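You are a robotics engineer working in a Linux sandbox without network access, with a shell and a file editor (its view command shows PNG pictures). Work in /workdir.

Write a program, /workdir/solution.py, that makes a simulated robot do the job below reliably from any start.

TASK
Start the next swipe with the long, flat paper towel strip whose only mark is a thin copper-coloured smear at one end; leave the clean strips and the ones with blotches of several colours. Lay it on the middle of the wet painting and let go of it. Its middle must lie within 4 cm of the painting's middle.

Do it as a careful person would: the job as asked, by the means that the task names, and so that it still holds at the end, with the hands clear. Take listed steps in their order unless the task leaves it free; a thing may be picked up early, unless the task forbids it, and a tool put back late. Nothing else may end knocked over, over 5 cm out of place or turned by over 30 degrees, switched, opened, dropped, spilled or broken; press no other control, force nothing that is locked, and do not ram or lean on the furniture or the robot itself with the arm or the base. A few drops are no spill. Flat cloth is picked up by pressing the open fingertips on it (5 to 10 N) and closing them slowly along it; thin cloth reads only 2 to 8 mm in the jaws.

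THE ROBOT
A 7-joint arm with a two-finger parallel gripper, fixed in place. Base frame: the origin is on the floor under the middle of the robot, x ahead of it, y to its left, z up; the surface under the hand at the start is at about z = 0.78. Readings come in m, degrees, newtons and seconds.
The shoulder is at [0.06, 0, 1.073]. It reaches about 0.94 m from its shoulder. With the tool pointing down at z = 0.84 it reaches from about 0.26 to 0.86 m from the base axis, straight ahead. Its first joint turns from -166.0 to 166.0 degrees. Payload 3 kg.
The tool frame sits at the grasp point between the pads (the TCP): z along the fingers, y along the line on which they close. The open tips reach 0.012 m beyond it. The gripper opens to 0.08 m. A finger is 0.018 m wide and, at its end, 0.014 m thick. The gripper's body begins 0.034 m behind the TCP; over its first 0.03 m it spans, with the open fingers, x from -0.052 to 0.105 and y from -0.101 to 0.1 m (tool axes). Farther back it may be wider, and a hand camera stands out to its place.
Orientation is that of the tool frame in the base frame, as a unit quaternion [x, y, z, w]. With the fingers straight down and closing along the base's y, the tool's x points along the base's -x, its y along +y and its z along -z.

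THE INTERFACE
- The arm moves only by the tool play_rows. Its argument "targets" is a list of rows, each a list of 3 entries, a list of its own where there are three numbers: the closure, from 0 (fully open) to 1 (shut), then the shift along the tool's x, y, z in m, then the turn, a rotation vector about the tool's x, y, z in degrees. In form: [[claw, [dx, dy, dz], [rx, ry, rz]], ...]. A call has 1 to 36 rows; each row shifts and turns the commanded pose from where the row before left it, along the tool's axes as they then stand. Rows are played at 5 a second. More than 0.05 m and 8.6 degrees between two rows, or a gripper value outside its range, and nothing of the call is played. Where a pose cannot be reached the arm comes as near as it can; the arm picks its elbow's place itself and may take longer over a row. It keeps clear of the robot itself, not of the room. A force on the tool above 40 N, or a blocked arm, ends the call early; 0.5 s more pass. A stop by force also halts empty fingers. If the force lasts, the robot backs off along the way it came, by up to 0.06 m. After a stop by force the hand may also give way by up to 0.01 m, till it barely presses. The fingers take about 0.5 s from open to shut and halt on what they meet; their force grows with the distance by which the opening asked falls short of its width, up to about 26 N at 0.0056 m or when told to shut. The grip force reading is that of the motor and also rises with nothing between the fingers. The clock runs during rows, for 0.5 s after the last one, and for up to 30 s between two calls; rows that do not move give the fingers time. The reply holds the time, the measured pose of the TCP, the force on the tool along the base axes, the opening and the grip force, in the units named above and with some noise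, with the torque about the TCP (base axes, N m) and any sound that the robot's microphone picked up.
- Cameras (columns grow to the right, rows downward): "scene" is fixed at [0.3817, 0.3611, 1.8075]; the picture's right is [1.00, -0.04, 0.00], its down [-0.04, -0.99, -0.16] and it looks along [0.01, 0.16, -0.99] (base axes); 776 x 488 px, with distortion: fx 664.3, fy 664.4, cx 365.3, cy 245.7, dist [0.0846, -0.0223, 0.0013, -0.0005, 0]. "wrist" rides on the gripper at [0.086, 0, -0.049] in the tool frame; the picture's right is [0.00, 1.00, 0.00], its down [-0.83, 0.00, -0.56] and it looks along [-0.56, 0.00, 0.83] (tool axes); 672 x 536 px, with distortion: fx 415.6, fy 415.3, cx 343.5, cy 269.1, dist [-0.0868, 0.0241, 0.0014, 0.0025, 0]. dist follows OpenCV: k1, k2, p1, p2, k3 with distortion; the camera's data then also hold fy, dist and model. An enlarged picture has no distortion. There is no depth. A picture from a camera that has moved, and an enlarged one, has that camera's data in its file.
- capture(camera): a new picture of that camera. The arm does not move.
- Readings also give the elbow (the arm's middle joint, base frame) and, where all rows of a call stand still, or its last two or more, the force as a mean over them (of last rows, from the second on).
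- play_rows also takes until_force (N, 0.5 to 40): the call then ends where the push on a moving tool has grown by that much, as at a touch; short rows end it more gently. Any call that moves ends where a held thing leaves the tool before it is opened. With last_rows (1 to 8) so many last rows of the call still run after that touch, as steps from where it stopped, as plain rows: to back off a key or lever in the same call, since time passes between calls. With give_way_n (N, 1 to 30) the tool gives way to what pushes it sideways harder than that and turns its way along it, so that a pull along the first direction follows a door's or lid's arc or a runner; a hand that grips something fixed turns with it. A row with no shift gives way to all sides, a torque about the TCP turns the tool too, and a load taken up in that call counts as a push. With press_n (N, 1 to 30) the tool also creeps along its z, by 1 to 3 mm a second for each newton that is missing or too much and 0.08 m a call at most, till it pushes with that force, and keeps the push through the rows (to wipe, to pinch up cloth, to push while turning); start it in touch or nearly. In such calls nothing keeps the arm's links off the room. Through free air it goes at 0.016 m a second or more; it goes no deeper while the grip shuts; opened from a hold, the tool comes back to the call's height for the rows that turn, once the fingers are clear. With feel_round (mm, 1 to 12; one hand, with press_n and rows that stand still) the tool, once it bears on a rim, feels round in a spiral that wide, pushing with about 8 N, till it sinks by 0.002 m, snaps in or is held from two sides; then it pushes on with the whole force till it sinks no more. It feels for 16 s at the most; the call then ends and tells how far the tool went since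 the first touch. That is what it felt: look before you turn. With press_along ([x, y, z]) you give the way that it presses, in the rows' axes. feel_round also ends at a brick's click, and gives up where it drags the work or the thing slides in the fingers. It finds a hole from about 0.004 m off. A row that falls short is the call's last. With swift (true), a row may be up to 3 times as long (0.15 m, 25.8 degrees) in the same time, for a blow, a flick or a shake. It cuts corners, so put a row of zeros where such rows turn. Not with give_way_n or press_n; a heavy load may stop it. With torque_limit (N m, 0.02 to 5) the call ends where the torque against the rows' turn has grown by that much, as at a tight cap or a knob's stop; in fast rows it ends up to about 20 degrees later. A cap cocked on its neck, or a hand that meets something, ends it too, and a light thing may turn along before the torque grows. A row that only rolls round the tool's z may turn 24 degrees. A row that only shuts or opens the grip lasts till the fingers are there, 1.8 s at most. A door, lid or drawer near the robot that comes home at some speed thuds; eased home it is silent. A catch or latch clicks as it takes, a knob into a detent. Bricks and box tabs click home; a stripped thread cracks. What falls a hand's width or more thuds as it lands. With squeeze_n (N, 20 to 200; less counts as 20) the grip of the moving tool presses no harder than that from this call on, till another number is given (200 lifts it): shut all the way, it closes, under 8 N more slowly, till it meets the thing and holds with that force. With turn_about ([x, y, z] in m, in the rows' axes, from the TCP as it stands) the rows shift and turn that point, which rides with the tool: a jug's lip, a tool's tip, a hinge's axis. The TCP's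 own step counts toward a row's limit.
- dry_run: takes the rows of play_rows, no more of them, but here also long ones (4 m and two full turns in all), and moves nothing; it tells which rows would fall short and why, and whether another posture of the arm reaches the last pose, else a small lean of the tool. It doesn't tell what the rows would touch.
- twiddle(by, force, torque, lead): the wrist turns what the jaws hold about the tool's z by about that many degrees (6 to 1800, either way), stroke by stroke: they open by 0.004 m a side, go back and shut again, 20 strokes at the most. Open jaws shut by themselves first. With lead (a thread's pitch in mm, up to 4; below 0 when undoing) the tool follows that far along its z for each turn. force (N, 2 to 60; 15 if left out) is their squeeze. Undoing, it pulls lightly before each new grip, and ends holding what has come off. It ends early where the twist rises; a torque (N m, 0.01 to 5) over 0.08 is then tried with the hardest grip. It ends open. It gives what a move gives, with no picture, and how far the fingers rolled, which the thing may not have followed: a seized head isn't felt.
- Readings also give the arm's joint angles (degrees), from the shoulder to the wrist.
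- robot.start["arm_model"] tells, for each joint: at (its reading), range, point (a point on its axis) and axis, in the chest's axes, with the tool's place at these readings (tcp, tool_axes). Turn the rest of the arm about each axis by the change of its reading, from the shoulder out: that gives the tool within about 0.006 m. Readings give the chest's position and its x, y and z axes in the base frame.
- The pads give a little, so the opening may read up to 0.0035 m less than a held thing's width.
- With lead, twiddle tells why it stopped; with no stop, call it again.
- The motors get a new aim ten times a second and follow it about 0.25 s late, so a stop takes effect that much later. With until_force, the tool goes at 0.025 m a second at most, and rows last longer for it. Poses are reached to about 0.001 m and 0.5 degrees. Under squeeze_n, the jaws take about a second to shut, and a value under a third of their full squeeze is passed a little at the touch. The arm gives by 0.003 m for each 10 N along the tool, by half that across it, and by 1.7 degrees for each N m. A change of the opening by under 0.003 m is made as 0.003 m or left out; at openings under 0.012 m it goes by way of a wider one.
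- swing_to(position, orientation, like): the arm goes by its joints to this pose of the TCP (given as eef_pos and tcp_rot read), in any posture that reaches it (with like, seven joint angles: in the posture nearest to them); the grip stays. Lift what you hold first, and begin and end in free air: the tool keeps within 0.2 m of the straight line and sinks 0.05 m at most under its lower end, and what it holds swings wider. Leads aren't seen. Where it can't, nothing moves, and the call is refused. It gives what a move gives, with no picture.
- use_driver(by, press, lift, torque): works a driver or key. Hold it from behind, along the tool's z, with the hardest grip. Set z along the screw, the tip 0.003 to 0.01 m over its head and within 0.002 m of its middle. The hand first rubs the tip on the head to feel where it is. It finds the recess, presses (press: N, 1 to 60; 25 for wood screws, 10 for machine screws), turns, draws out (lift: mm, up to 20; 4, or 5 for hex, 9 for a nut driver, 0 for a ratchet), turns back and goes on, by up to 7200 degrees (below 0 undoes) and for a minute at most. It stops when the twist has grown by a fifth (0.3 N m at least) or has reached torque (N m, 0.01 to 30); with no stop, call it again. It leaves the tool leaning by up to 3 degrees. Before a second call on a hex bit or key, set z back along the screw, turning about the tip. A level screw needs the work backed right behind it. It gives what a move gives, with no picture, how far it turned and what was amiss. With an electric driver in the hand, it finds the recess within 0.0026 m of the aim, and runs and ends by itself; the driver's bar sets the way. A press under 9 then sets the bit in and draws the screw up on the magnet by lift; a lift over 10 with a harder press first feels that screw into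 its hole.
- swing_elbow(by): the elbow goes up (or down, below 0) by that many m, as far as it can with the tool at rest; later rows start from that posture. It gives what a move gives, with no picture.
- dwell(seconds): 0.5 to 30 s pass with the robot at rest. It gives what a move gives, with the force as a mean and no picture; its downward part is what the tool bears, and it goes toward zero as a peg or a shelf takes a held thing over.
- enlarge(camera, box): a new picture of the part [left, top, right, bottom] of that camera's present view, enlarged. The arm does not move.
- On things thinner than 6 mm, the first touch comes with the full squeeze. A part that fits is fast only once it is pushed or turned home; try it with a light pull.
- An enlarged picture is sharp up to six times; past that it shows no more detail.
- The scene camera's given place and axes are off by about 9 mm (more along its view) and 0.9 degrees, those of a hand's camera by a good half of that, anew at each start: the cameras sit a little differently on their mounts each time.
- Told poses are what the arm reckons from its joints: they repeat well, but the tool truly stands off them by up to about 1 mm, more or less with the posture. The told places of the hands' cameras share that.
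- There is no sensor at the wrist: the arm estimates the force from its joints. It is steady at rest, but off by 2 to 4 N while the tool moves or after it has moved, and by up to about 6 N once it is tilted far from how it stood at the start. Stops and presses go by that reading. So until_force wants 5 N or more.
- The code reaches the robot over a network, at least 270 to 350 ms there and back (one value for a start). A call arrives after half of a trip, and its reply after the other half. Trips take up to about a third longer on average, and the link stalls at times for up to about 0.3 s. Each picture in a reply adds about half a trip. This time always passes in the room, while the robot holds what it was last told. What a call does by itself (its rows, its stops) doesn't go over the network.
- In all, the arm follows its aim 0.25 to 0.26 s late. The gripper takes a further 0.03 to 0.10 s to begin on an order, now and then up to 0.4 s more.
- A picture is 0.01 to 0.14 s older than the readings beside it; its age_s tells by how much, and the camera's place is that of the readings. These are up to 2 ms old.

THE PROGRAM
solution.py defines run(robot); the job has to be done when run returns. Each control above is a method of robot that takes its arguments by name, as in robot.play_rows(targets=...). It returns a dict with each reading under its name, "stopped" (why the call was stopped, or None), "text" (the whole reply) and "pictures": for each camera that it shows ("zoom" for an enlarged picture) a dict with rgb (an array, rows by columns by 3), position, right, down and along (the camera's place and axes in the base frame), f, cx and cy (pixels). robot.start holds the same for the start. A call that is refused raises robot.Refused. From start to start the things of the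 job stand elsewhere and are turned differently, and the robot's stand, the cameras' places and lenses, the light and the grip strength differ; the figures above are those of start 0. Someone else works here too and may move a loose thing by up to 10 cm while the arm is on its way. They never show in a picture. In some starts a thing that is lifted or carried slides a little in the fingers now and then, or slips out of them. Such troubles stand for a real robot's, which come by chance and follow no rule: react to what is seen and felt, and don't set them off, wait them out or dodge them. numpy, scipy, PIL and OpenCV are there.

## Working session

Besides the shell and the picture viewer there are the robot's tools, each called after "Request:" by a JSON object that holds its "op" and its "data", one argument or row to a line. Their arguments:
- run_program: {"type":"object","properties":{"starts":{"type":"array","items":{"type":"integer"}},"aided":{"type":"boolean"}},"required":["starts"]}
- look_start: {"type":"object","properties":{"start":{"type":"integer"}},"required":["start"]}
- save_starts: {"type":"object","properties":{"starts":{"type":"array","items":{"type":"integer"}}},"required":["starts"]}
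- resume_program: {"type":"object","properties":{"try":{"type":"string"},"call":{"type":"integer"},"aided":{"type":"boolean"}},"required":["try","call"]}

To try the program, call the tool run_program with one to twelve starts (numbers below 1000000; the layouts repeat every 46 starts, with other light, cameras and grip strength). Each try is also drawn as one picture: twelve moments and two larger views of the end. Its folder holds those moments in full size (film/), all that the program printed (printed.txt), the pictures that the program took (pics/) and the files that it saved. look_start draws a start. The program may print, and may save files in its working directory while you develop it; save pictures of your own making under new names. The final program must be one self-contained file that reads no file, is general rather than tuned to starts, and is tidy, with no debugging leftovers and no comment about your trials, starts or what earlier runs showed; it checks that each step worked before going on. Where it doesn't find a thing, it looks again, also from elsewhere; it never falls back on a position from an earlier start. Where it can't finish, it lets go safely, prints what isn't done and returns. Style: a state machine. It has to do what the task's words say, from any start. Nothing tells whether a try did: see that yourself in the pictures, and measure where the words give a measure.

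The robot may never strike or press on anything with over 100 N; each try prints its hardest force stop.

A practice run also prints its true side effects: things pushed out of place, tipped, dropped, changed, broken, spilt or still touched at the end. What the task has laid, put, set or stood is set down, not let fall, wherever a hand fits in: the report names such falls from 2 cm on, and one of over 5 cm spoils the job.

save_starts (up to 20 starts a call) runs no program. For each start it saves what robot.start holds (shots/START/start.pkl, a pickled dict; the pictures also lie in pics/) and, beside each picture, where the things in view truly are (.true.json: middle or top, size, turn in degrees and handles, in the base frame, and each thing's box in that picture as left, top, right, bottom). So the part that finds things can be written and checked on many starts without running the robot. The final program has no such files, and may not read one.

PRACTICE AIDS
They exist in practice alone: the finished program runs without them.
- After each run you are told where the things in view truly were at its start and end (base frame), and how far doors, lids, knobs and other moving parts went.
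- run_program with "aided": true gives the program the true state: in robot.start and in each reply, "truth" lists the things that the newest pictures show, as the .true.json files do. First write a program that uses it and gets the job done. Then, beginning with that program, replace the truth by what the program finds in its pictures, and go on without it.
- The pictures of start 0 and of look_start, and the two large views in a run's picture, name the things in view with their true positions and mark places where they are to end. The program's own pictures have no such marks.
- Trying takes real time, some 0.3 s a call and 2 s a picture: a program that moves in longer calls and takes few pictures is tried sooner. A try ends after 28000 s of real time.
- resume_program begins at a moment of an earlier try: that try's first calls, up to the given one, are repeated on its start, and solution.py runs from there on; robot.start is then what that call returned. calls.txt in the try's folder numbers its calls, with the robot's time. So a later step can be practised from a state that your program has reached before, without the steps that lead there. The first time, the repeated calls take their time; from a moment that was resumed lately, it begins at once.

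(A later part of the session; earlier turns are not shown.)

View /workdir/pics/m8.png

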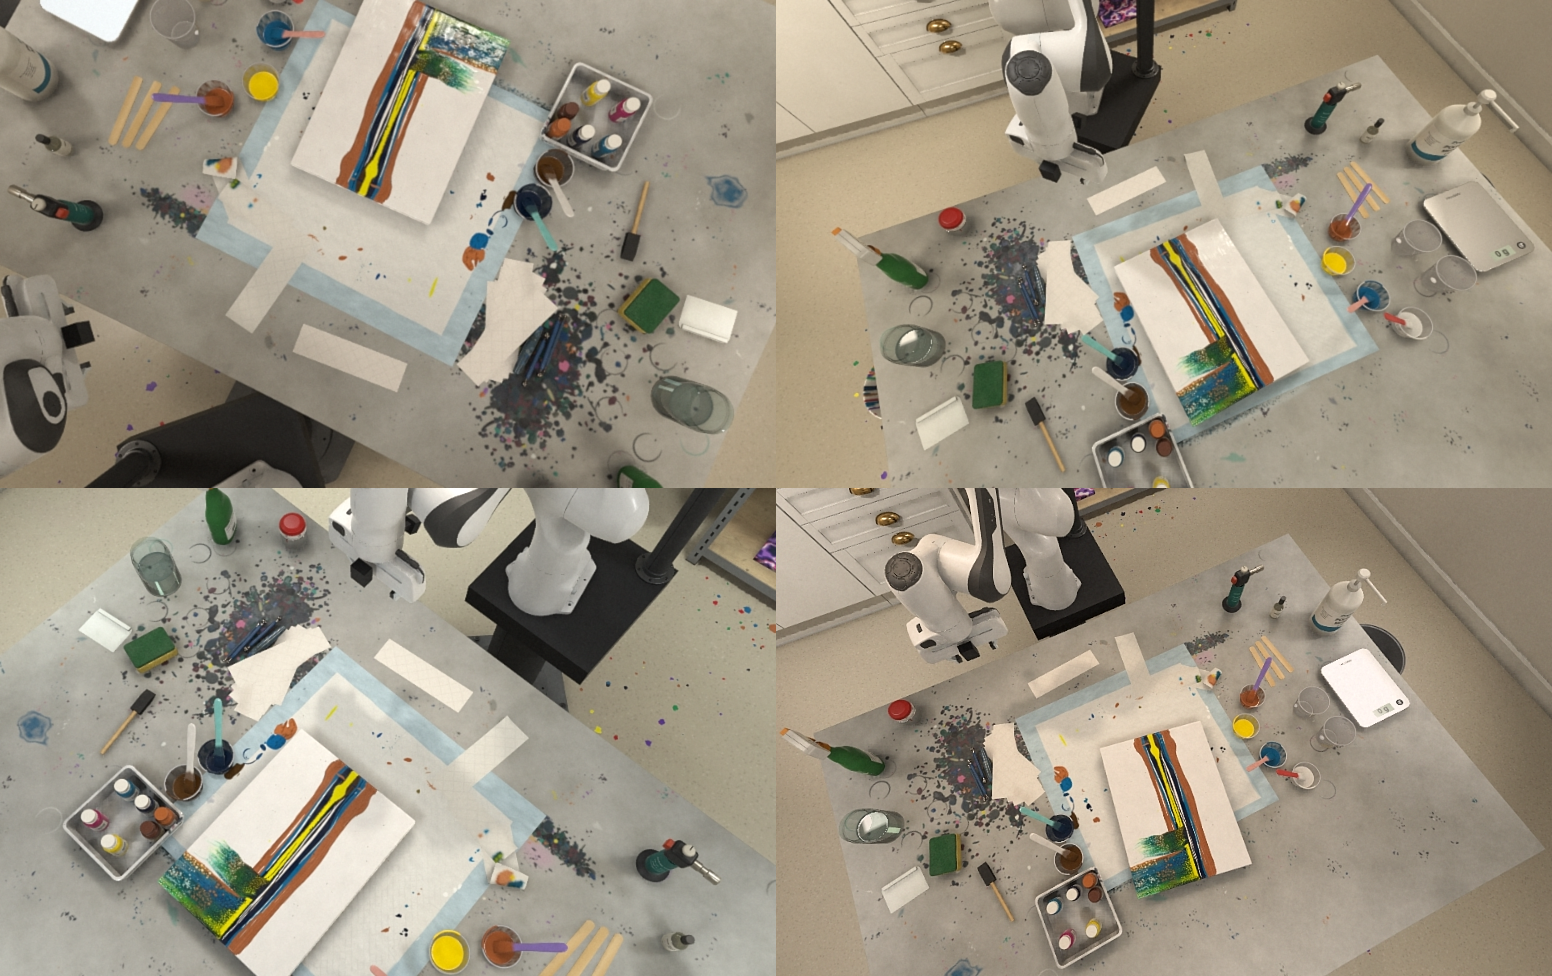

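View /workdir/pics/m12.png

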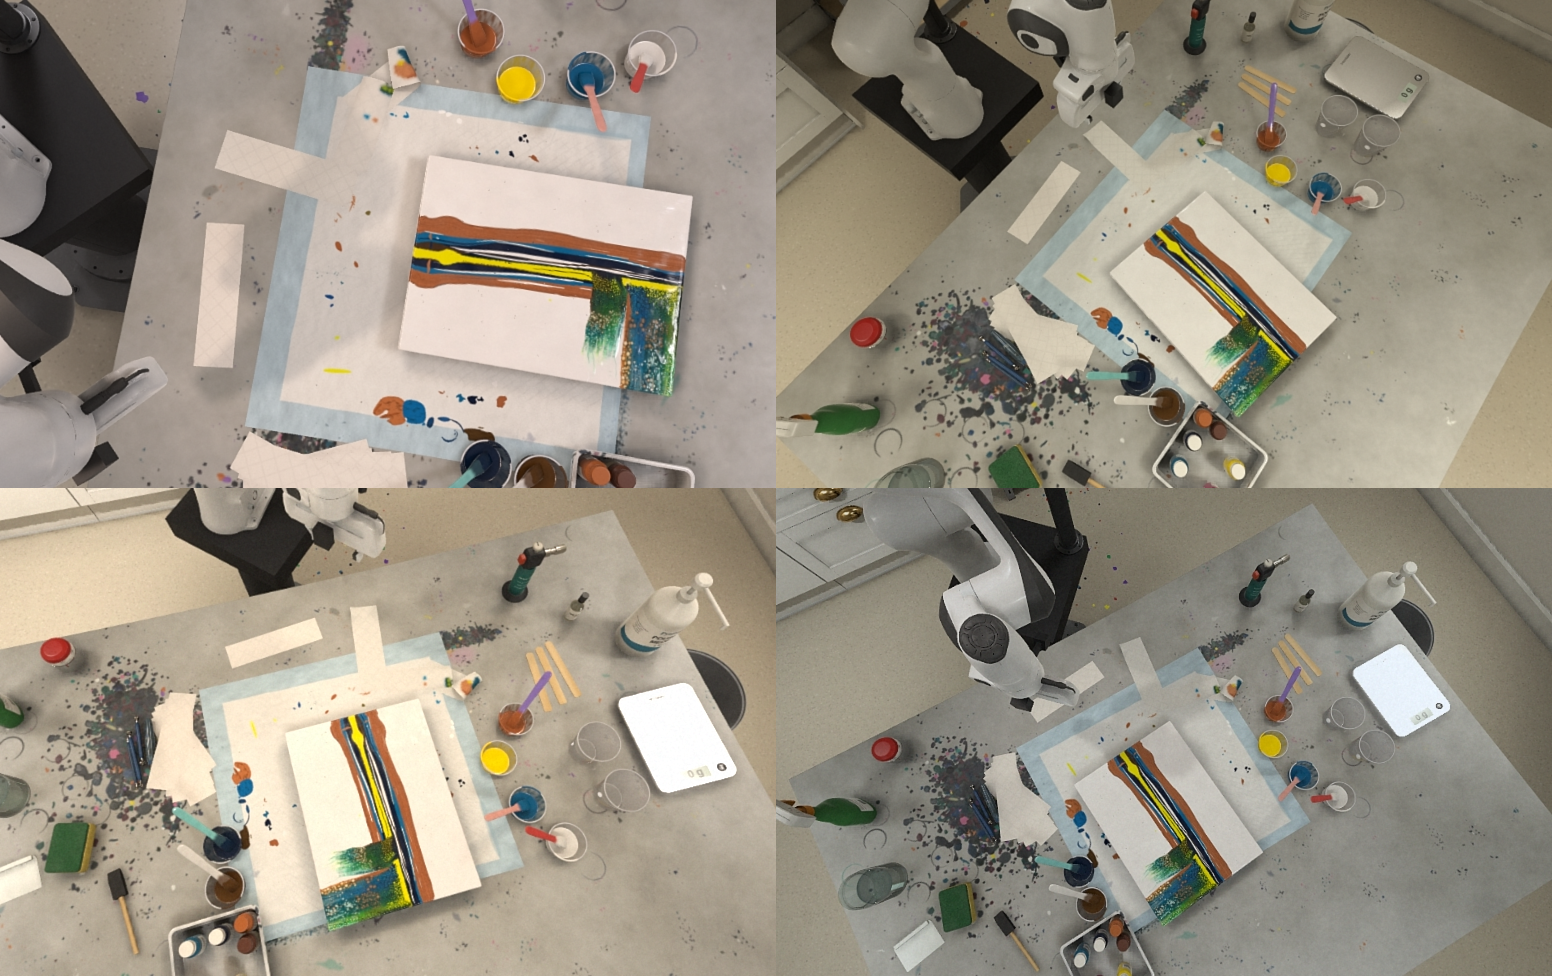

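```bash
cd /workdir; python -c "
import pickle,json,numpy as np,cv2
for s in range(34):
    d=pickle.load(open(f'shots/{s}/start.pkl','rb'))
    t=json.load(open(f'shots/{s}/pics/000_scene.true.json'))['things']
    c=[x for x in t if x['name'].startswith('copper')][0]; p=[x for x in t if x['name'].startswith('wet')][0]
    oc=np.array(c['own_corners']); ax=oc[0]-oc[3]
    sh=np.array([.06,0]); pc=np.array(p['centre'][:2])-sh; cc=np.array(c['centre'][:2])-sh
    print(s,d['eef_pos'],d['chest position'][2],'f',d['pictures']['scene']['f'],d['pictures']['wrist']['f'],'strip r %.2f az %.0f dir %.0f L %.3f W %.3f'%(np.hypot(*cc),np.degrees(np.arctan2(cc[1],cc[0])),np.degrees(np.arctan2(ax[1],ax[0])),np.linalg.norm(ax),np.linalg.norm(oc[0]-oc[1])),'paint r %.3f az %.0f yaw %.0f'%(np.hypot(*pc),np.degrees(np.arctan2(pc[1],pc[0])),p['yaw']),p['size'])
names=set()
for s in range(34):
    for x in json.load(open(f'shots/{s}/pics/000_scene.true.json'))['things']: names.add(x['name'])
print(names)
"
cat > solution.py <<'E'
import numpy as np, pickle
from scipy.spatial.transform import Rotation as R
def down(yaw,tilt=0):
    return R.from_euler('z',yaw,degrees=True)*R.from_euler('y',180-tilt,degrees=True)
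def run(robot):
    st=robot.start
    T={t['name']:t for t in st['truth']}
    c=T['copper-stained paper strip']; oc=np.array(c['own_corners']); cc=np.array(c['centre'])
    b=c['box']
    r=robot.enlarge(camera='scene',box=b); print(r['text']); print({k:(v if k!='rgb' else v.shape) for k,v in r['pictures']['zoom'].items()})
    ax=oc[0]-oc[3]; yaw=np.degrees(np.arctan2(ax[1],ax[0])); ax/=np.linalg.norm(ax)
    r=robot.swing_to(position=list(cc+[0,0,.2]-.06*ax),orientation=list(down(yaw).as_quat())); print(r['text'])
    r=robot.capture(camera='wrist'); print(r['text'])
    r=robot.play_rows(targets=[[0,[0,0,.04],[0,0,0]]]*2); print(r['text'],r.keys(),r['pictures'].keys())
    pos=np.array(r['eef_pos']); rot=R.from_quat(r['tcp_rot'])
    for rad in (.8,.84,.88,.92,.96,1.0):
      for tilt in (0,15,30,45,60):
        p=np.array([.06+rad*np.cos(.9),rad*np.sin(.9),.84]); q=down(np.degrees(.9),tilt)
        d=robot.dry_run(targets=[[0,list(rot.inv().apply(p-pos)),list((rot.inv()*q).as_rotvec(degrees=True))]])
        print(rad,tilt,d['text'][:300].replace('\n',' | '))
    print(d)
E
```

```text
0 [0.461, 0.149, 0.9673] 1.0729 f 664.3 415.6 strip r 0.53 az 74 dir 37 L 0.224 W 0.066 paint r 0.842 az 54 yaw 41 [0.406, 0.305, 0.04]
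1 [0.1336, 0.4341, 1.0539] 1.0731 f 664.3 415.6 strip r 0.49 az 64 dir 37 L 0.223 W 0.066 paint r 0.844 az 50 yaw 42 [0.406, 0.305, 0.04]
2 [0.2173, -0.3704, 1.0496] 1.0731 f 542.8 415.6 strip r 0.49 az -11 dir -53 L 0.224 W 0.066 paint r 0.882 az -34 yaw 133 [0.406, 0.305, 0.04]
3 [0.2608, 0.4091, 0.9869] 1.0731 f 664.3 415.6 strip r 0.53 az 74 dir 37 L 0.224 W 0.066 paint r 0.862 az 58 yaw 44 [0.406, 0.305, 0.04]
4 [0.4152, 0.0397, 0.9902] 1.0729 f 644.1 415.6 strip r 0.49 az 64 dir 37 L 0.223 W 0.066 paint r 0.875 az 45 yaw 36 [0.406, 0.305, 0.04]
5 [-0.0086, 0.4677, 0.9949] 1.073 f 664.3 415.6 strip r 0.44 az 66 dir 37 L 0.223 W 0.066 paint r 0.790 az 49 yaw 37 [0.406, 0.305, 0.04]
6 [0.3615, 0.4137, 1.0423] 1.0728 f 504.5 415.6 strip r 0.53 az 74 dir 37 L 0.224 W 0.066 paint r 0.838 az 52 yaw 53 [0.406, 0.305, 0.04]
7 [0.4689, 0.3007, 1.0555] 1.073 f 626.7 415.6 strip r 0.45 az 29 dir -8 L 0.224 W 0.067 paint r 0.876 az 6 yaw 8 [0.406, 0.305, 0.04]
8 [-0.0796, 0.4302, 1.0059] 1.073 f 525.9 415.6 strip r 0.46 az 72 dir 37 L 0.225 W 0.066 paint r 0.851 az 54 yaw -132 [0.406, 0.305, 0.04]
9 [0.432, 0.2212, 1.012] 1.0729 f 386.3 415.6 strip r 0.53 az 74 dir 37 L 0.224 W 0.066 paint r 0.797 az 51 yaw -131 [0.406, 0.305, 0.04]
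10 [0.4536, -0.1719, 1.0545] 1.0731 f 664.3 415.6 strip r 0.47 az 21 dir -8 L 0.224 W 0.067 paint r 0.848 az 1 yaw -178 [0.406, 0.305, 0.04]
11 [0.3362, -0.2794, 0.9825] 1.0731 f 361.2 415.6 strip r 0.41 az 16 dir -8 L 0.224 W 0.067 paint r 0.833 az 1 yaw 170 [0.406, 0.305, 0.04]
12 [0.4934, 0.051, 1.059] 1.073 f 664.3 415.6 strip r 0.47 az 58 dir 37 L 0.226 W 0.066 paint r 0.880 az 45 yaw -135 [0.406, 0.305, 0.04]
13 [0.4569, 0.163, 0.9653] 1.0729 f 437.2 415.6 strip r 0.47 az 21 dir -8 L 0.224 W 0.067 paint r 0.845 az 1 yaw 170 [0.406, 0.305, 0.04]
14 [0.1726, 0.4321, 0.9978] 1.073 f 453.8 415.6 strip r 0.57 az 72 dir 37 L 0.223 W 0.066 paint r 0.900 az 56 yaw -135 [0.406, 0.305, 0.04]
15 [0.3762, 0.3064, 1.005] 1.0731 f 377.7 415.6 strip r 0.53 az 74 dir 37 L 0.224 W 0.066 paint r 0.832 az 53 yaw -131 [0.406, 0.305, 0.04]
16 [0.0218, 0.461, 0.9954] 1.073 f 567.5 415.6 strip r 0.44 az 66 dir 37 L 0.223 W 0.066 paint r 0.778 az 47 yaw 46 [0.406, 0.305, 0.04]
17 [0.3633, 0.3235, 1.0249] 1.073 f 570.0 415.6 strip r 0.50 az 69 dir 37 L 0.223 W 0.066 paint r 0.879 az 51 yaw -123 [0.406, 0.305, 0.04]
18 [0.4794, 0.1828, 1.0644] 1.0729 f 555.3 415.6 strip r 0.50 az 69 dir 37 L 0.223 W 0.066 paint r 0.836 az 51 yaw 52 [0.406, 0.305, 0.04]
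19 [0.2879, 0.3463, 1.0059] 1.0729 f 395.0 415.6 strip r 0.50 az 69 dir 37 L 0.223 W 0.066 paint r 0.848 az 51 yaw 43 [0.406, 0.305, 0.04]
20 [0.0386, 0.4258, 0.9856] 1.073 f 557.8 415.6 strip r 0.48 az 77 dir 37 L 0.223 W 0.065 paint r 0.834 az 54 yaw -47 [0.406, 0.305, 0.04]
21 [0.4392, 0.32, 1.0123] 1.0729 f 450.9 415.6 strip r 0.41 az 16 dir -8 L 0.224 W 0.067 paint r 0.838 az -2 yaw -15 [0.406, 0.305, 0.04]
22 [-0.0175, 0.5116, 1.057] 1.073 f 571.0 415.6 strip r 0.50 az 69 dir 37 L 0.223 W 0.066 paint r 0.843 az 54 yaw 44 [0.406, 0.305, 0.04]
23 [0.1217, -0.5362, 1.0428] 1.0731 f 442.2 415.6 strip r 0.52 az -31 dir -53 L 0.223 W 0.066 paint r 0.883 az -44 yaw -40 [0.406, 0.305, 0.04]
24 [0.3306, 0.4252, 1.0651] 1.0731 f 635.7 415.6 strip r 0.48 az 77 dir 37 L 0.223 W 0.066 paint r 0.805 az 54 yaw 33 [0.406, 0.305, 0.04]
25 [0.4243, 0.0761, 0.9925] 1.0731 f 630.3 415.6 strip r 0.49 az -11 dir -53 L 0.224 W 0.066 paint r 0.866 az -34 yaw -40 [0.406, 0.305, 0.04]
26 [0.2509, 0.4392, 1.0212] 1.073 f 620.7 415.6 strip r 0.49 az 64 dir 37 L 0.223 W 0.066 paint r 0.847 az 47 yaw 56 [0.406, 0.305, 0.04]
27 [0.4784, 0.0812, 1.0106] 1.073 f 664.3 415.6 strip r 0.46 az 72 dir 37 L 0.224 W 0.066 paint r 0.853 az 47 yaw 44 [0.406, 0.305, 0.04]
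28 [0.3002, 0.4406, 0.9926] 1.0729 f 589.1 415.6 strip r 0.53 az 62 dir 37 L 0.224 W 0.066 paint r 0.897 az 47 yaw -150 [0.406, 0.305, 0.04]
29 [0.4688, 0.0253, 1.0029] 1.073 f 463.6 415.6 strip r 0.45 az 29 dir -8 L 0.224 W 0.067 paint r 0.883 az 6 yaw 171 [0.406, 0.305, 0.04]
30 [0.4367, 0.2108, 1.0197] 1.073 f 534.7 415.6 strip r 0.45 az 29 dir -8 L 0.225 W 0.067 paint r 0.835 az 2 yaw -179 [0.406, 0.305, 0.04]
31 [0.375, 0.247, 1.063] 1.073 f 378.5 415.6 strip r 0.50 az 69 dir 37 L 0.223 W 0.066 paint r 0.879 az 50 yaw 41 [0.406, 0.305, 0.04]
32 [0.3563, -0.1733, 1.0606] 1.0732 f 567.1 415.6 strip r 0.41 az 16 dir -8 L 0.224 W 0.067 paint r 0.847 az -0 yaw -6 [0.406, 0.305, 0.04]
33 [0.4761, 0.0937, 1.0435] 1.0731 f 389.6 415.6 strip r 0.50 az 69 dir 37 L 0.223 W 0.066 paint r 0.869 az 49 yaw 36 [0.406, 0.305, 0.04]
{'dial', 'paint cup', 'silicone oil bottle', 'butane torch', 'silicone spatula', 'pouring medium pump', 'used paper strip', 'torch igniter', 'copper-stained paper strip', 'torch gas knob', 'kitchen timer', 'wet painting', 'lid', 'paper towel strip', 'wooden stirring stick', 'ball stylus', 'drip pad', 'old paint brush'}
```

Request:
{"op": "run_program", "data": {
  "starts": [0],
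  "aided": true
}}

```text
start 0: the program crashed; ended at 0 s after 0 calls; force stops 0; side effects: none; picture: runs/003_start0/film.png
truly, at the start (base frame, m): copper-stained paper strip middle [0.202, 0.507, 0.781], its own corners [[0.312, 0.548, 0.782], [0.272, 0.601, 0.782], [0.093, 0.465, 0.78], [0.133, 0.413, 0.787]], 100% lying open; wet painting middle [0.556, 0.681, 0.801], turned 41.0 degrees; paper towel strip middle [0.618, 0.246, 0.785], its own corners [[0.732, 0.268, 0.791], [0.707, 0.321, 0.783], [0.504, 0.224, 0.78], [0.53, 0.17, 0.78]], 100% lying open; paper towel strip middle [0.613, 0.262, 0.781], its own corners [[0.686, 0.33, 0.781], [0.634, 0.36, 0.782], [0.54, 0.195, 0.78], [0.592, 0.165, 0.78]], 100% lying open; old paint brush middle [0.661, 0.221, 0.789], turned 42.0 degrees; paper towel strip middle [0.62, 0.264, 0.783], its own corners [[0.727, 0.308, 0.78], [0.691, 0.356, 0.783], [0.512, 0.219, 0.78], [0.549, 0.171, 0.782]], 100% lying open; ball stylus middle [0.656, 0.186, 0.786], turned 46.0 degrees; paper towel strip middle [0.614, 0.271, 0.78], its own corners [[0.674, 0.339, 0.78], [0.618, 0.361, 0.782], [0.555, 0.204, 0.78], [0.61, 0.181, 0.78]], 100% lying open; paper towel strip middle [0.617, 0.271, 0.782], its own corners [[0.705, 0.347, 0.781], [0.656, 0.381, 0.781], [0.528, 0.196, 0.78], [0.578, 0.162, 0.78]], 100% lying open; paper towel strip middle [0.629, 0.273, 0.782], its own corners [[0.731, 0.329, 0.78], [0.689, 0.373, 0.781], [0.527, 0.217, 0.781], [0.569, 0.173, 0.782]], 100% lying open; dial middle [0.58, -0.071, 0.828], turned to 0.0 degrees (shut 0.0, open 355.0); paper towel strip middle [0.304, 0.304, 0.78], its own corners [[0.372, 0.21, 0.78], [0.41, 0.256, 0.78], [0.236, 0.399,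 0.78], [0.198, 0.352, 0.78]], 100% lying open; paper towel strip middle [0.638, 0.283, 0.781], its own corners [[0.719, 0.366, 0.78], [0.667, 0.396, 0.782], [0.556, 0.2, 0.781], [0.608, 0.17, 0.781]], 100% lying open; ball stylus middle [0.693, 0.202, 0.785], turned 50.0 degrees; kitchen timer middle [0.58, -0.071, 0.797], turned 150.0 degrees; ball stylus middle [0.704, 0.203, 0.783], turned 49.0 degrees
truly, at the end (base frame, m): copper-stained paper strip middle [0.202, 0.507, 0.781], its own corners [[0.312, 0.548, 0.782], [0.272, 0.601, 0.782], [0.093, 0.465, 0.78], [0.133, 0.413, 0.787]], 100% lying open; wet painting middle [0.556, 0.681, 0.801], turned 41.0 degrees; paper towel strip middle [0.618, 0.246, 0.785], its own corners [[0.732, 0.268, 0.791], [0.707, 0.321, 0.783], [0.504, 0.224, 0.78], [0.53, 0.17, 0.78]], 100% lying open; paper towel strip middle [0.613, 0.262, 0.781], its own corners [[0.686, 0.33, 0.781], [0.634, 0.36, 0.782], [0.54, 0.195, 0.78], [0.592, 0.165, 0.78]], 100% lying open; old paint brush middle [0.661, 0.221, 0.789], turned 42.0 degrees; paper towel strip middle [0.62, 0.264, 0.783], its own corners [[0.727, 0.308, 0.78], [0.691, 0.356, 0.783], [0.512, 0.219, 0.78], [0.549, 0.171, 0.782]], 100% lying open; ball stylus middle [0.656, 0.186, 0.786], turned 46.0 degrees; paper towel strip middle [0.614, 0.271, 0.78], its own corners [[0.674, 0.339, 0.78], [0.618, 0.361, 0.782], [0.555, 0.204, 0.78], [0.61, 0.181, 0.78]], 100% lying open; paper towel strip middle [0.617, 0.271, 0.782], its own corners [[0.705, 0.347, 0.781], [0.656, 0.381, 0.781], [0.528, 0.196, 0.78], [0.578, 0.162, 0.78]], 100% lying open; paper towel strip middle [0.629, 0.273, 0.782], its own corners [[0.731, 0.329, 0.78], [0.689, 0.373, 0.781], [0.527, 0.217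, 0.781], [0.569, 0.173, 0.782]], 100% lying open; dial middle [0.58, -0.071, 0.828], turned to 0.0 degrees (shut 0.0, open 355.0); paper towel strip middle [0.304, 0.304, 0.78], its own corners [[0.372, 0.21, 0.78], [0.41, 0.256, 0.78], [0.236, 0.399, 0.78], [0.198, 0.352, 0.78]], 100% lying open; paper towel strip middle [0.638, 0.283, 0.781], its own corners [[0.719, 0.366, 0.78], [0.667, 0.396, 0.782], [0.556, 0.2, 0.781], [0.608, 0.17, 0.781]], 100% lying open; ball stylus middle [0.693, 0.202, 0.785], turned 50.0 degrees; kitchen timer middle [0.58, -0.071, 0.797], turned 150.0 degrees; ball stylus middle [0.704, 0.203, 0.783], turned 49.0 degrees
truly, parts that move: dial turns from 0 (shut) to 355 (open) degrees: 0 at the start, 0 to 0 on the way, 0 at the end
Traceback (most recent call last):
  File "solution.py", line 9, in run
    b=c['box']
      ~^^^^^^^
KeyError: 'box'
```

```bash
cd /workdir; sed -i "s/b=c\['box'\]/b=[172,197,314,320]/" solution.py; cat solution.py | head -12
```

```text
import numpy as np, pickle
from scipy.spatial.transform import Rotation as R
def down(yaw,tilt=0):
    return R.from_euler('z',yaw,degrees=True)*R.from_euler('y',180-tilt,degrees=True)
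def run(robot):
    st=robot.start
    T={t['name']:t for t in st['truth']}
    c=T['copper-stained paper strip']; oc=np.array(c['own_corners']); cc=np.array(c['centre'])
    b=[172,197,314,320]
    r=robot.enlarge(camera='scene',box=b); print(r['text']); print({k:(v if k!='rgb' else v.shape) for k,v in r['pictures']['zoom'].items()})
    ax=oc[0]-oc[3]; yaw=np.degrees(np.arctan2(ax[1],ax[0])); ax/=np.linalg.norm(ax)
    r=robot.swing_to(position=list(cc+[0,0,.2]-.06*ax),orientation=list(down(yaw).as_quat())); print(r['text'])
```

Request:
{"op": "run_program", "data": {
  "starts": [0],
  "aided": true
}}

```text
start 0: the program ran to its end; ended at 14 s after 34 calls; force stops 0; side effects: none; picture: runs/004_start0/film.png
truly, at the start (base frame, m): copper-stained paper strip middle [0.202, 0.507, 0.781], its own corners [[0.312, 0.548, 0.782], [0.272, 0.601, 0.782], [0.093, 0.465, 0.78], [0.133, 0.413, 0.787]], 100% lying open; wet painting middle [0.556, 0.681, 0.801], turned 41.0 degrees; paper towel strip middle [0.618, 0.246, 0.785], its own corners [[0.732, 0.268, 0.791], [0.707, 0.321, 0.783], [0.504, 0.224, 0.78], [0.53, 0.17, 0.78]], 100% lying open; paper towel strip middle [0.613, 0.262, 0.781], its own corners [[0.686, 0.33, 0.781], [0.634, 0.36, 0.782], [0.54, 0.195, 0.78], [0.592, 0.165, 0.78]], 100% lying open; old paint brush middle [0.661, 0.221, 0.789], turned 42.0 degrees; paper towel strip middle [0.62, 0.264, 0.783], its own corners [[0.727, 0.308, 0.78], [0.691, 0.356, 0.783], [0.512, 0.219, 0.78], [0.549, 0.171, 0.782]], 100% lying open; ball stylus middle [0.656, 0.186, 0.786], turned 46.0 degrees; paper towel strip middle [0.614, 0.271, 0.78], its own corners [[0.674, 0.339, 0.78], [0.618, 0.361, 0.782], [0.555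, 0.204, 0.78], [0.61, 0.181, 0.78]], 100% lying open; paper towel strip middle [0.617, 0.271, 0.782], its own corners [[0.705, 0.347, 0.781], [0.656, 0.381, 0.781], [0.528, 0.196, 0.78], [0.578, 0.162, 0.78]], 100% lying open; paper towel strip middle [0.629, 0.273, 0.782], its own corners [[0.731, 0.329, 0.78], [0.689, 0.373, 0.781], [0.527, 0.217, 0.781], [0.569, 0.173, 0.782]], 100% lying open; dial middle [0.58, -0.071, 0.828], turned to 0.0 degrees (shut 0.0, open 355.0); paper towel strip middle [0.304, 0.304, 0.78], its own corners [[0.372, 0.21, 0.78], [0.41, 0.256, 0.78], [0.236, 0.399, 0.78], [0.198, 0.352, 0.78]], 100% lying open; paper towel strip middle [0.638, 0.283, 0.781], its own corners [[0.719, 0.366, 0.78], [0.667, 0.396, 0.782], [0.556, 0.2, 0.781], [0.608, 0.17, 0.781]], 100% lying open; ball stylus middle [0.693, 0.202, 0.785], turned 50.0 degrees; kitchen timer middle [0.58, -0.071, 0.797], turned 150.0 degrees; ball stylus middle [0.704, 0.203, 0.783], turned 49.0 degrees
truly, at the end (base frame, m): copper-stained paper strip middle [0.202, 0.507, 0.781], its own corners [[0.312, 0.548, 0.782], [0.272, 0.601, 0.782], [0.093, 0.465, 0.78], [0.133, 0.413, 0.787]], 100% lying open; wet painting middle [0.556, 0.681, 0.801], turned 41.0 degrees; used paper strip middle [0.215, 0.65, 0.783], its own corners [[0.235, 0.571, 0.782], [0.283, 0.605, 0.782], [0.194, 0.728, 0.782], [0.149, 0.697, 0.782]], 100% lying open; paper towel strip middle [0.304, 0.304, 0.78], its own corners [[0.372, 0.21, 0.78], [0.41, 0.256, 0.78], [0.236, 0.399, 0.78], [0.198, 0.352, 0.78]], 100% lying open; used paper strip middle [0.184, 0.72, 0.785], its own corners [[0.158, 0.646, 0.782], [0.224, 0.65, 0.782], [0.195, 0.722, 0.784], [0.137, 0.754, 0.787]], 84% lying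 open; torch igniter middle [-0.088, 0.725, 0.908], slid to -0.0 (shut 0.0, open 0.006); torch gas knob middle [-0.106, 0.742, 0.936], turned to 0.0 degrees (shut 0.0, open 90.0); butane torch middle [-0.12, 0.757, 0.853], turned 135.0 degrees; drip pad middle [0.486, 0.626, 0.781], its own corners [[0.89, 0.618, 0.781], [0.478, 1.03, 0.781], [0.082, 0.634, 0.781], [0.494, 0.222, 0.781]], 100% lying open; silicone spatula middle [0.172, 0.884, 0.834], turned 175.0 degrees; paint cup middle [0.213, 0.88, 0.802], turned 135.0 degrees; wooden stirring stick middle [0.085, 0.891, 0.781], turned -139.0 degrees
truly, parts that move: dial turns from 0 (shut) to 355 (open) degrees: 0 at the start, 0 to 0 on the way, 0 at the end; torch igniter slides from 0 (shut) to 6 (open) mm: -0 at the start, -0 to -0 on the way, -0 at the end; torch gas knob turns from 0 (shut) to 90 (open) degrees: 0 at the start, 0 to 0 on the way, 0 at the end
_z': 0.787, 'own_corners': [[0.312, 0.548, 0.782], [0.272, 0.601, 0.782], [0.093, 0.465, 0.78], [0.133, 0.413, 0.787]], 'lies_open': 1.0}, {'name': 'wet painting', 'centre': [0.556, 0.681, 0.801], 'size': [0.406, 0.305, 0.04], 'yaw': 41.0, 'tilt': 0, 'foot_top_z': [0.781, 0.821]}, {'name': 'used paper strip', 'centre': [0.215, 0.65, 0.783], 'corners': [[0.235, 0.571, 0.782], [0.283, 0.605, 0.782], [0.194, 0.728, 0.782], [0.149, 0.697, 0.782]], 'top_z': 0.791, 'own_corners': [[0.235, 0.571, 0.782], [0.283, 0.605, 0.782], [0.194, 0.728, 0.782], [0.149, 0.697, 0.782]], 'lies_open': 1.0}, {'name': 'paper towel strip', 'centre': [0.304, 0.304, 0.78], 'corners': [[0.198, 0.352, 0.78], [0.372, 0.21, 0.78], [0.41, 0.256, 0.78], [0.236, 0.399, 0.78]], 'top_z': 0.78, 'own_corners': [[0.372, 0.21, 0.78], [0.41, 0.256, 0.78], [0.236, 0.399, 0.78], [0.198, 0.352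, 0.78]], 'lies_open': 1.0}, {'name': 'used paper strip', 'centre': [0.184, 0.72, 0.785], 'corners': [[0.158, 0.646, 0.782], [0.224, 0.65, 0.782], [0.216, 0.764, 0.789], [0.152, 0.778, 0.791]], 'top_z': 0.798, 'own_corners': [[0.158, 0.646, 0.782], [0.224, 0.65, 0.782], [0.195, 0.722, 0.784], [0.137, 0.754, 0.787]], 'lies_open': 0.84}, {'name': 'torch igniter', 'centre': [-0.088, 0.725, 0.908], 'handles': [[-0.084, 0.721, 0.908]], 'moves': 'slides', 'axis': [-0.71, 0.71, 0.0], 'now': -0.0, 'shut_open': [0.0, 0.006]}, {'name': 'torch gas knob', 'centre': [-0.106, 0.742, 0.936], 'handles': [[-0.106, 0.742, 0.938]], 'moves': 'turns', 'axis': [0.0, 0.0, 1.0], 'pivot': [-0.106, 0.742, 0.926], 'now': 0.0, 'shut_open': [0.0, 90.0]}, {'name': 'butane torch', 'centre': [-0.12, 0.757, 0.853], 'size': [0.104, 0.064, 0.146], 'yaw': 135.0, 'tilt': 0, 'foot_top_z': [0.78, 0.926]}, {'name': 'drip pad', 'centre': [0.486, 0.626, 0.781], 'corners': [[0.082, 0.634, 0.781], [0.494, 0.222, 0.781], [0.89, 0.618, 0.781], [0.478, 1.03, 0.781]], 'top_z': 0.781, 'own_corners': [[0.89, 0.618, 0.781], [0.478, 1.03, 0.781], [0.082, 0.634, 0.781], [0.494, 0.222, 0.781]], 'lies_open': 1.0}, {'name': 'silicone spatula', 'centre': [0.172, 0.884, 0.834], 'size': [0.155, 0.021, 0.009], 'yaw': 175.0, 'tilt': 40, 'foot_top_z': [0.781, 0.888]}, {'name': 'paint cup', 'centre': [0.213, 0.88, 0.802], 'size': [0.071, 0.069, 0.044], 'yaw': 135.0, 'tilt': 0, 'foot_top_z': [0.78, 0.824]}, {'name': 'wooden stirring stick', 'centre': [0.085, 0.891, 0.781], 'size': [0.15, 0.018, 0.002], 'yaw': -139.0, 'tilt': 0, 'foot_top_z': [0.78, 0.782]}], 'pictures': {}}
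```

```bash
cd /workdir; cut -c1-330 runs/004_start0/printed.txt; ls runs/004_start0 runs/004_start0/pics
```

```text
3.97 times; it has an f, cx and cy of its own
{'position': array([0.3817, 0.3611, 1.8075]), 'right': array([ 0.9994, -0.036 ,  0.    ]), 'down': array([-0.0355, -0.9868, -0.1582]), 'along': array([ 0.0057,  0.1581, -0.9874]), 'f': 2637.8, 'cx': 870.6, 'cy': 193.0, 'age_s': 0.092, 'rgb': (487, 776, 3)}
clock: 3.0
eef_pos: [0.1554, 0.4708, 0.9822]
tcp_rot: [-0.317, 0.948, 0.002, 0.002]
force: [0.2, 1.5, 0.2]
wrist_torque: [-0.09, 0.27, 0.19]
opening: 0.08
grip_force: 0.0
joint angles: [46.5, -5.4, 32.0, 138.3, 3.8, 46.2, 38.7]
elbow: [0.0561, 0.0591, 1.3938]
chest position: [0.0001, 0.0001, 1.0729]
chest axes: [[1.0, 0.0, 0.0], [0.0, 1.0, 0.0], [0.0, 0.0, 1.0]]
taken
clock: 4.6
eef_pos: [0.1549, 0.4708, 0.9026]
tcp_rot: [-0.318, 0.948, 0.001, 0.003]
force: [-1.0, -0.8, 0.9]
wrist_torque: [0.09, 0.03, 0.1]
opening: 0.08
grip_force: 0.1
joint angles: [46.1, 5.6, 32.1, 141.1, -5.6, 34.0, 45.7]
elbow: [0.0978, 0.103, 1.3811]
joints allow a turn about the tool's z of: [70.0, -290.0]
chest position: [0.0001, 0.0001, 1.0729]
chest axes: [[1.0, 0.0, 0.0], [0.0, 1.0, 0.0], [0.0, 0.0, 1.0]] dict_keys(['stopped', 'text', 'clock', 'eef_pos', 'tcp_rot', 'force', 'wrist_torque', 'opening', 'grip_force', 'joint angles', 'elbow', "joints allow a turn about the tool's z of", 'chest position', 'chest axes', 'truth', 'pictures']) dict_keys([])
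0.8 0 every row is in reach
0.8 15 every row is in reach
0.8 30 every row is in reach
0.8 45 every row is in reach
0.8 60 every row is in reach
0.84 0 would fall short: row 1 (row 1: the arm is stretched; short by 0.039 m and 1.0 degrees; no clear posture reaches the last pose from here)
0.84 15 every row is in reach
0.84 30 every row is in reach
0.84 45 every row is in reach
0.84 60 every row is in reach
0.88 0 would fall short: row 1 (row 1: the arm is stretched; short by 0.083 m and 2.0 degrees; no clear posture reaches the last pose from here)
0.88 15 would fall short: row 1 (row 1: the arm is stretched; short by 0.031 m and 1.0 degrees; no clear posture reaches the last pose from here)
0.88 30 every row is in reach
0.88 45 every row is in reach
0.88 60 every row is in reach
0.92 0 would fall short: row 1 (row 1: the arm is stretched; short by 0.127 m and 4.0 degrees; no clear posture reaches the last pose from here)
0.92 15 would fall short: row 1 (row 1: the arm is stretched; short by 0.079 m and 3.0 degrees; no clear posture reaches the last pose from here)
0.92 30 would fall short: row 1 (row 1: the arm is stretched; short by 0.036 m and 2.0 degrees; no clear posture reaches the last pose from here)
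0.92 45 would fall short: row 1 (row 1: the arm is stretched; short by 0.01 m and 1.0 degrees; no clear posture reaches the last pose from here)
0.92 60 would fall short: row 1 (row 1: the arm is stretched; short by 0.009 m and 1.0 degrees; no clear posture reaches the last pose from here)
0.96 0 would fall short: row 1 (row 1: the arm is stretched; short by 0.169 m and 5.0 degrees; no clear posture reaches the last pose from here)
0.96 15 would fall short: row 1 (row 1: the arm is stretched; short by 0.125 m and 4.0 degrees; no clear posture reaches the last pose from here)
0.96 30 would fall short: row 1 (row 1: the arm is stretched; short by 0.083 m and 5.0 degrees; no clear posture reaches the last pose from here)
0.96 45 would fall short: row 1 (row 1: the arm is stretched; short by 0.056 m and 5.0 degrees; no clear posture reaches the last pose from here)
0.96 60 would fall short: row 1 (row 1: the arm is stretched; short by 0.049 m and 5.0 degrees; no clear posture reaches the last pose from here)
1.0 0 would fall short: row 1 (row 1: the arm is stretched; short by 0.212 m and 5.0 degrees; no clear posture reaches the last pose from here)
1.0 15 would fall short: row 1 (row 1: the arm is stretched; short by 0.171 m and 6.0 degrees; no clear posture reaches the last pose from here)
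1.0 30 would fall short: row 1 (row 1: the arm is stretched; short by 0.131 m and 7.0 degrees; no clear posture reaches the last pose from here)
1.0 45 would fall short: row 1 (row 1: the arm is stretched; short by 0.102 m and 8.0 degrees; no clear posture reaches the last pose from here)
1.0 60 would fall short: row 1 (row 1: the arm is stretched; short by 0.091 m and 9.0 degrees; no clear posture reaches the last pose from here)
{'stopped': None, 'text': 'would fall short: row 1 (row 1: the arm is stretched; short by 0.091 m and 9.0 degrees; no clear posture reaches the last pose from here)', 'would fall short': 'row 1 (row 1: the arm is stretched; short by 0.091 m and 9.0 degrees; no clear posture reaches the last pose from here)', 'truth': [{'name': '
runs/004_start0:
calls.txt
film
film.png
pics
printed.txt
solution.py

runs/004_start0/pics:
000_scene.json
000_scene.png
000_wrist.json
000_wrist.png
001_zoom.json
001_zoom.png
003_wrist.json
003_wrist.png
```

View /workdir/runs/004_start0/pics/001_zoom.png

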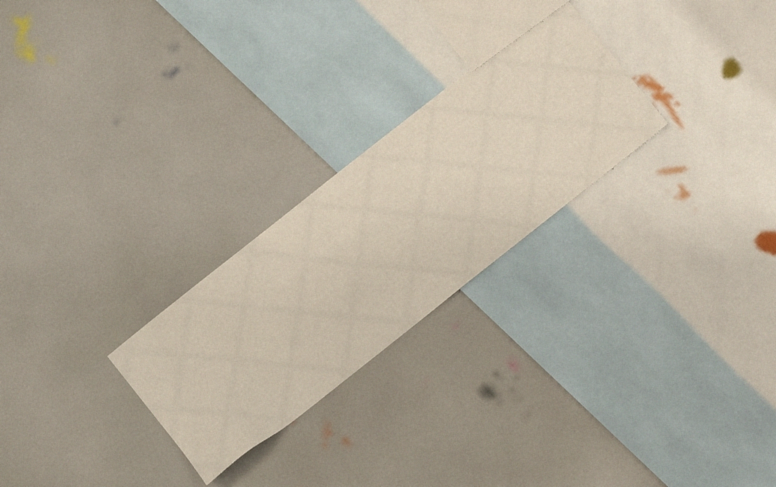

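View /workdir/runs/004_start0/pics/003_wrist.png

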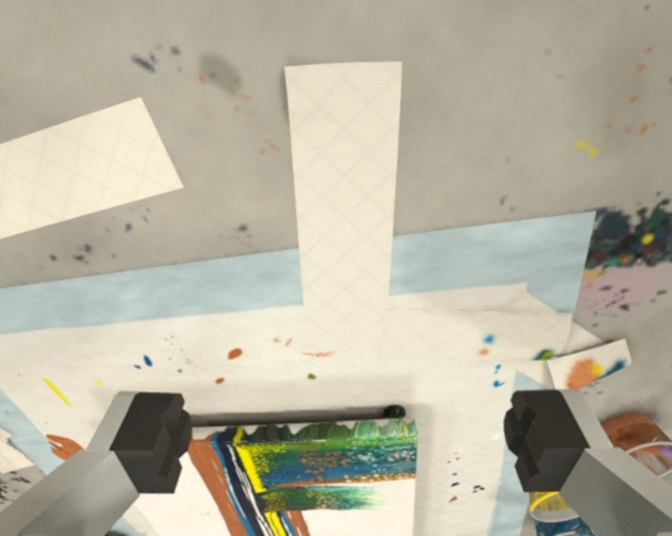

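```bash
cd /workdir; mkdir -p dev; cat > dev/base.py <<'E'
import numpy as np, pickle
from scipy.spatial.transform import Rotation as R
def down(yaw,tilt=0):
    return R.from_euler('z',yaw,degrees=True)*R.from_euler('y',180-tilt,degrees=True)
class A:
    def __init__(s,robot):
        s.r=robot; s.last=robot.start; s.claw=0. if s.last['opening']>.02 else 1.; s.T={}
        s.note(s.last)
    def note(s,r):
        if 'eef_pos' in r: s.last=r
        for t in r.get('truth',[]): s.T[t['name']]=t
        return r
    @property
    def pos(s): return np.array(s.last['eef_pos'])
    @property
    def rot(s): return R.from_quat(s.last['tcp_rot'])
    def show(s,tag):
        l=s.last;c=s.T.get('copper-stained paper strip',{})
        print(tag,'t',l['clock'],l['eef_pos'],'F',l['force'],'op',l['opening'],l['grip_force'],'stop',l['stopped'],'|',c.get('centre'),c.get('own_corners'),c.get('lies_open'),c.get('top_z'))
    def rows(s,rows,**k):
        return s.note(s.r.play_rows(targets=rows,**k))
    def go(s,p,q=None,claw=None,step=.03,ang=7,**k):
        if claw is not None: s.claw=claw
        p0,q0=s.pos,s.rot
        if q is None:q=q0
        rv=(q0.inv()*q).as_rotvec(degrees=True)
        n=int(max(1,np.ceil(np.linalg.norm(p-p0)/step),np.ceil(np.linalg.norm(rv)/ang)))
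        rows=[[s.claw,list((q0*R.from_rotvec(rv*i/n,degrees=True)).inv().apply((p-p0)/n)),list(rv/n)] for i in range(n)]
        for i in range(0,n,36):
            r=s.rows(rows[i:i+36],**k)
            if r['stopped']: break
        return r
    def cap(s,c='wrist'): return s.note(s.r.capture(camera=c))
    def pinch(s,p,q,w=.045,press=7):
        c0=1-w/.08
        s.note(s.r.swing_to(position=list(p+[0,0,.1]),orientation=list(q.as_quat())))
        s.go(p+[0,0,.022],q,claw=c0); s.show('above'); s.cap()
        s.go(p+[0,0,0],q,step=.003,until_force=5); s.show('touch')
        Z=[0,0,0]
        r=s.rows([[c0,Z,Z]]*4+[[c,Z,Z] for c in np.linspace(c0,1,12)[1:]]+[[1,Z,Z]]*2,press_n=press); s.claw=1.; s.show('shut'); print(r['text']); s.cap()
E
cat dev/base.py - > solution.py <<'E'
def run(robot):
    a=A(robot)
    c=a.T['copper-stained paper strip']; oc=np.array(c['own_corners']); cc=np.array(c['centre'])
    ax=oc[1]-oc[2]; ax[2]=0; yaw=np.degrees(np.arctan2(ax[1],ax[0])); ax/=np.linalg.norm(ax)
    p=cc-.07*ax; p[2]=.78
    across=abs(a.pos[0]-.461)<.002
    q=down(yaw if across else yaw+90)
    a.pinch(p,q,w=.04)
    for h in (.04,.08,.14,.25):
        a.go(p+[0,0,h],q,step=.015); a.cap(); a.show('lift')
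    a.cap('scene')
    t=R.from_rotvec(np.cross(ax,[0,0,1])*np.radians(40))
    a.go(p+[0,0,.25]+.1*ax,t*q,step=.015); a.cap(); a.cap('scene');a.show('tilt')
E
```

```text
(no output)
```

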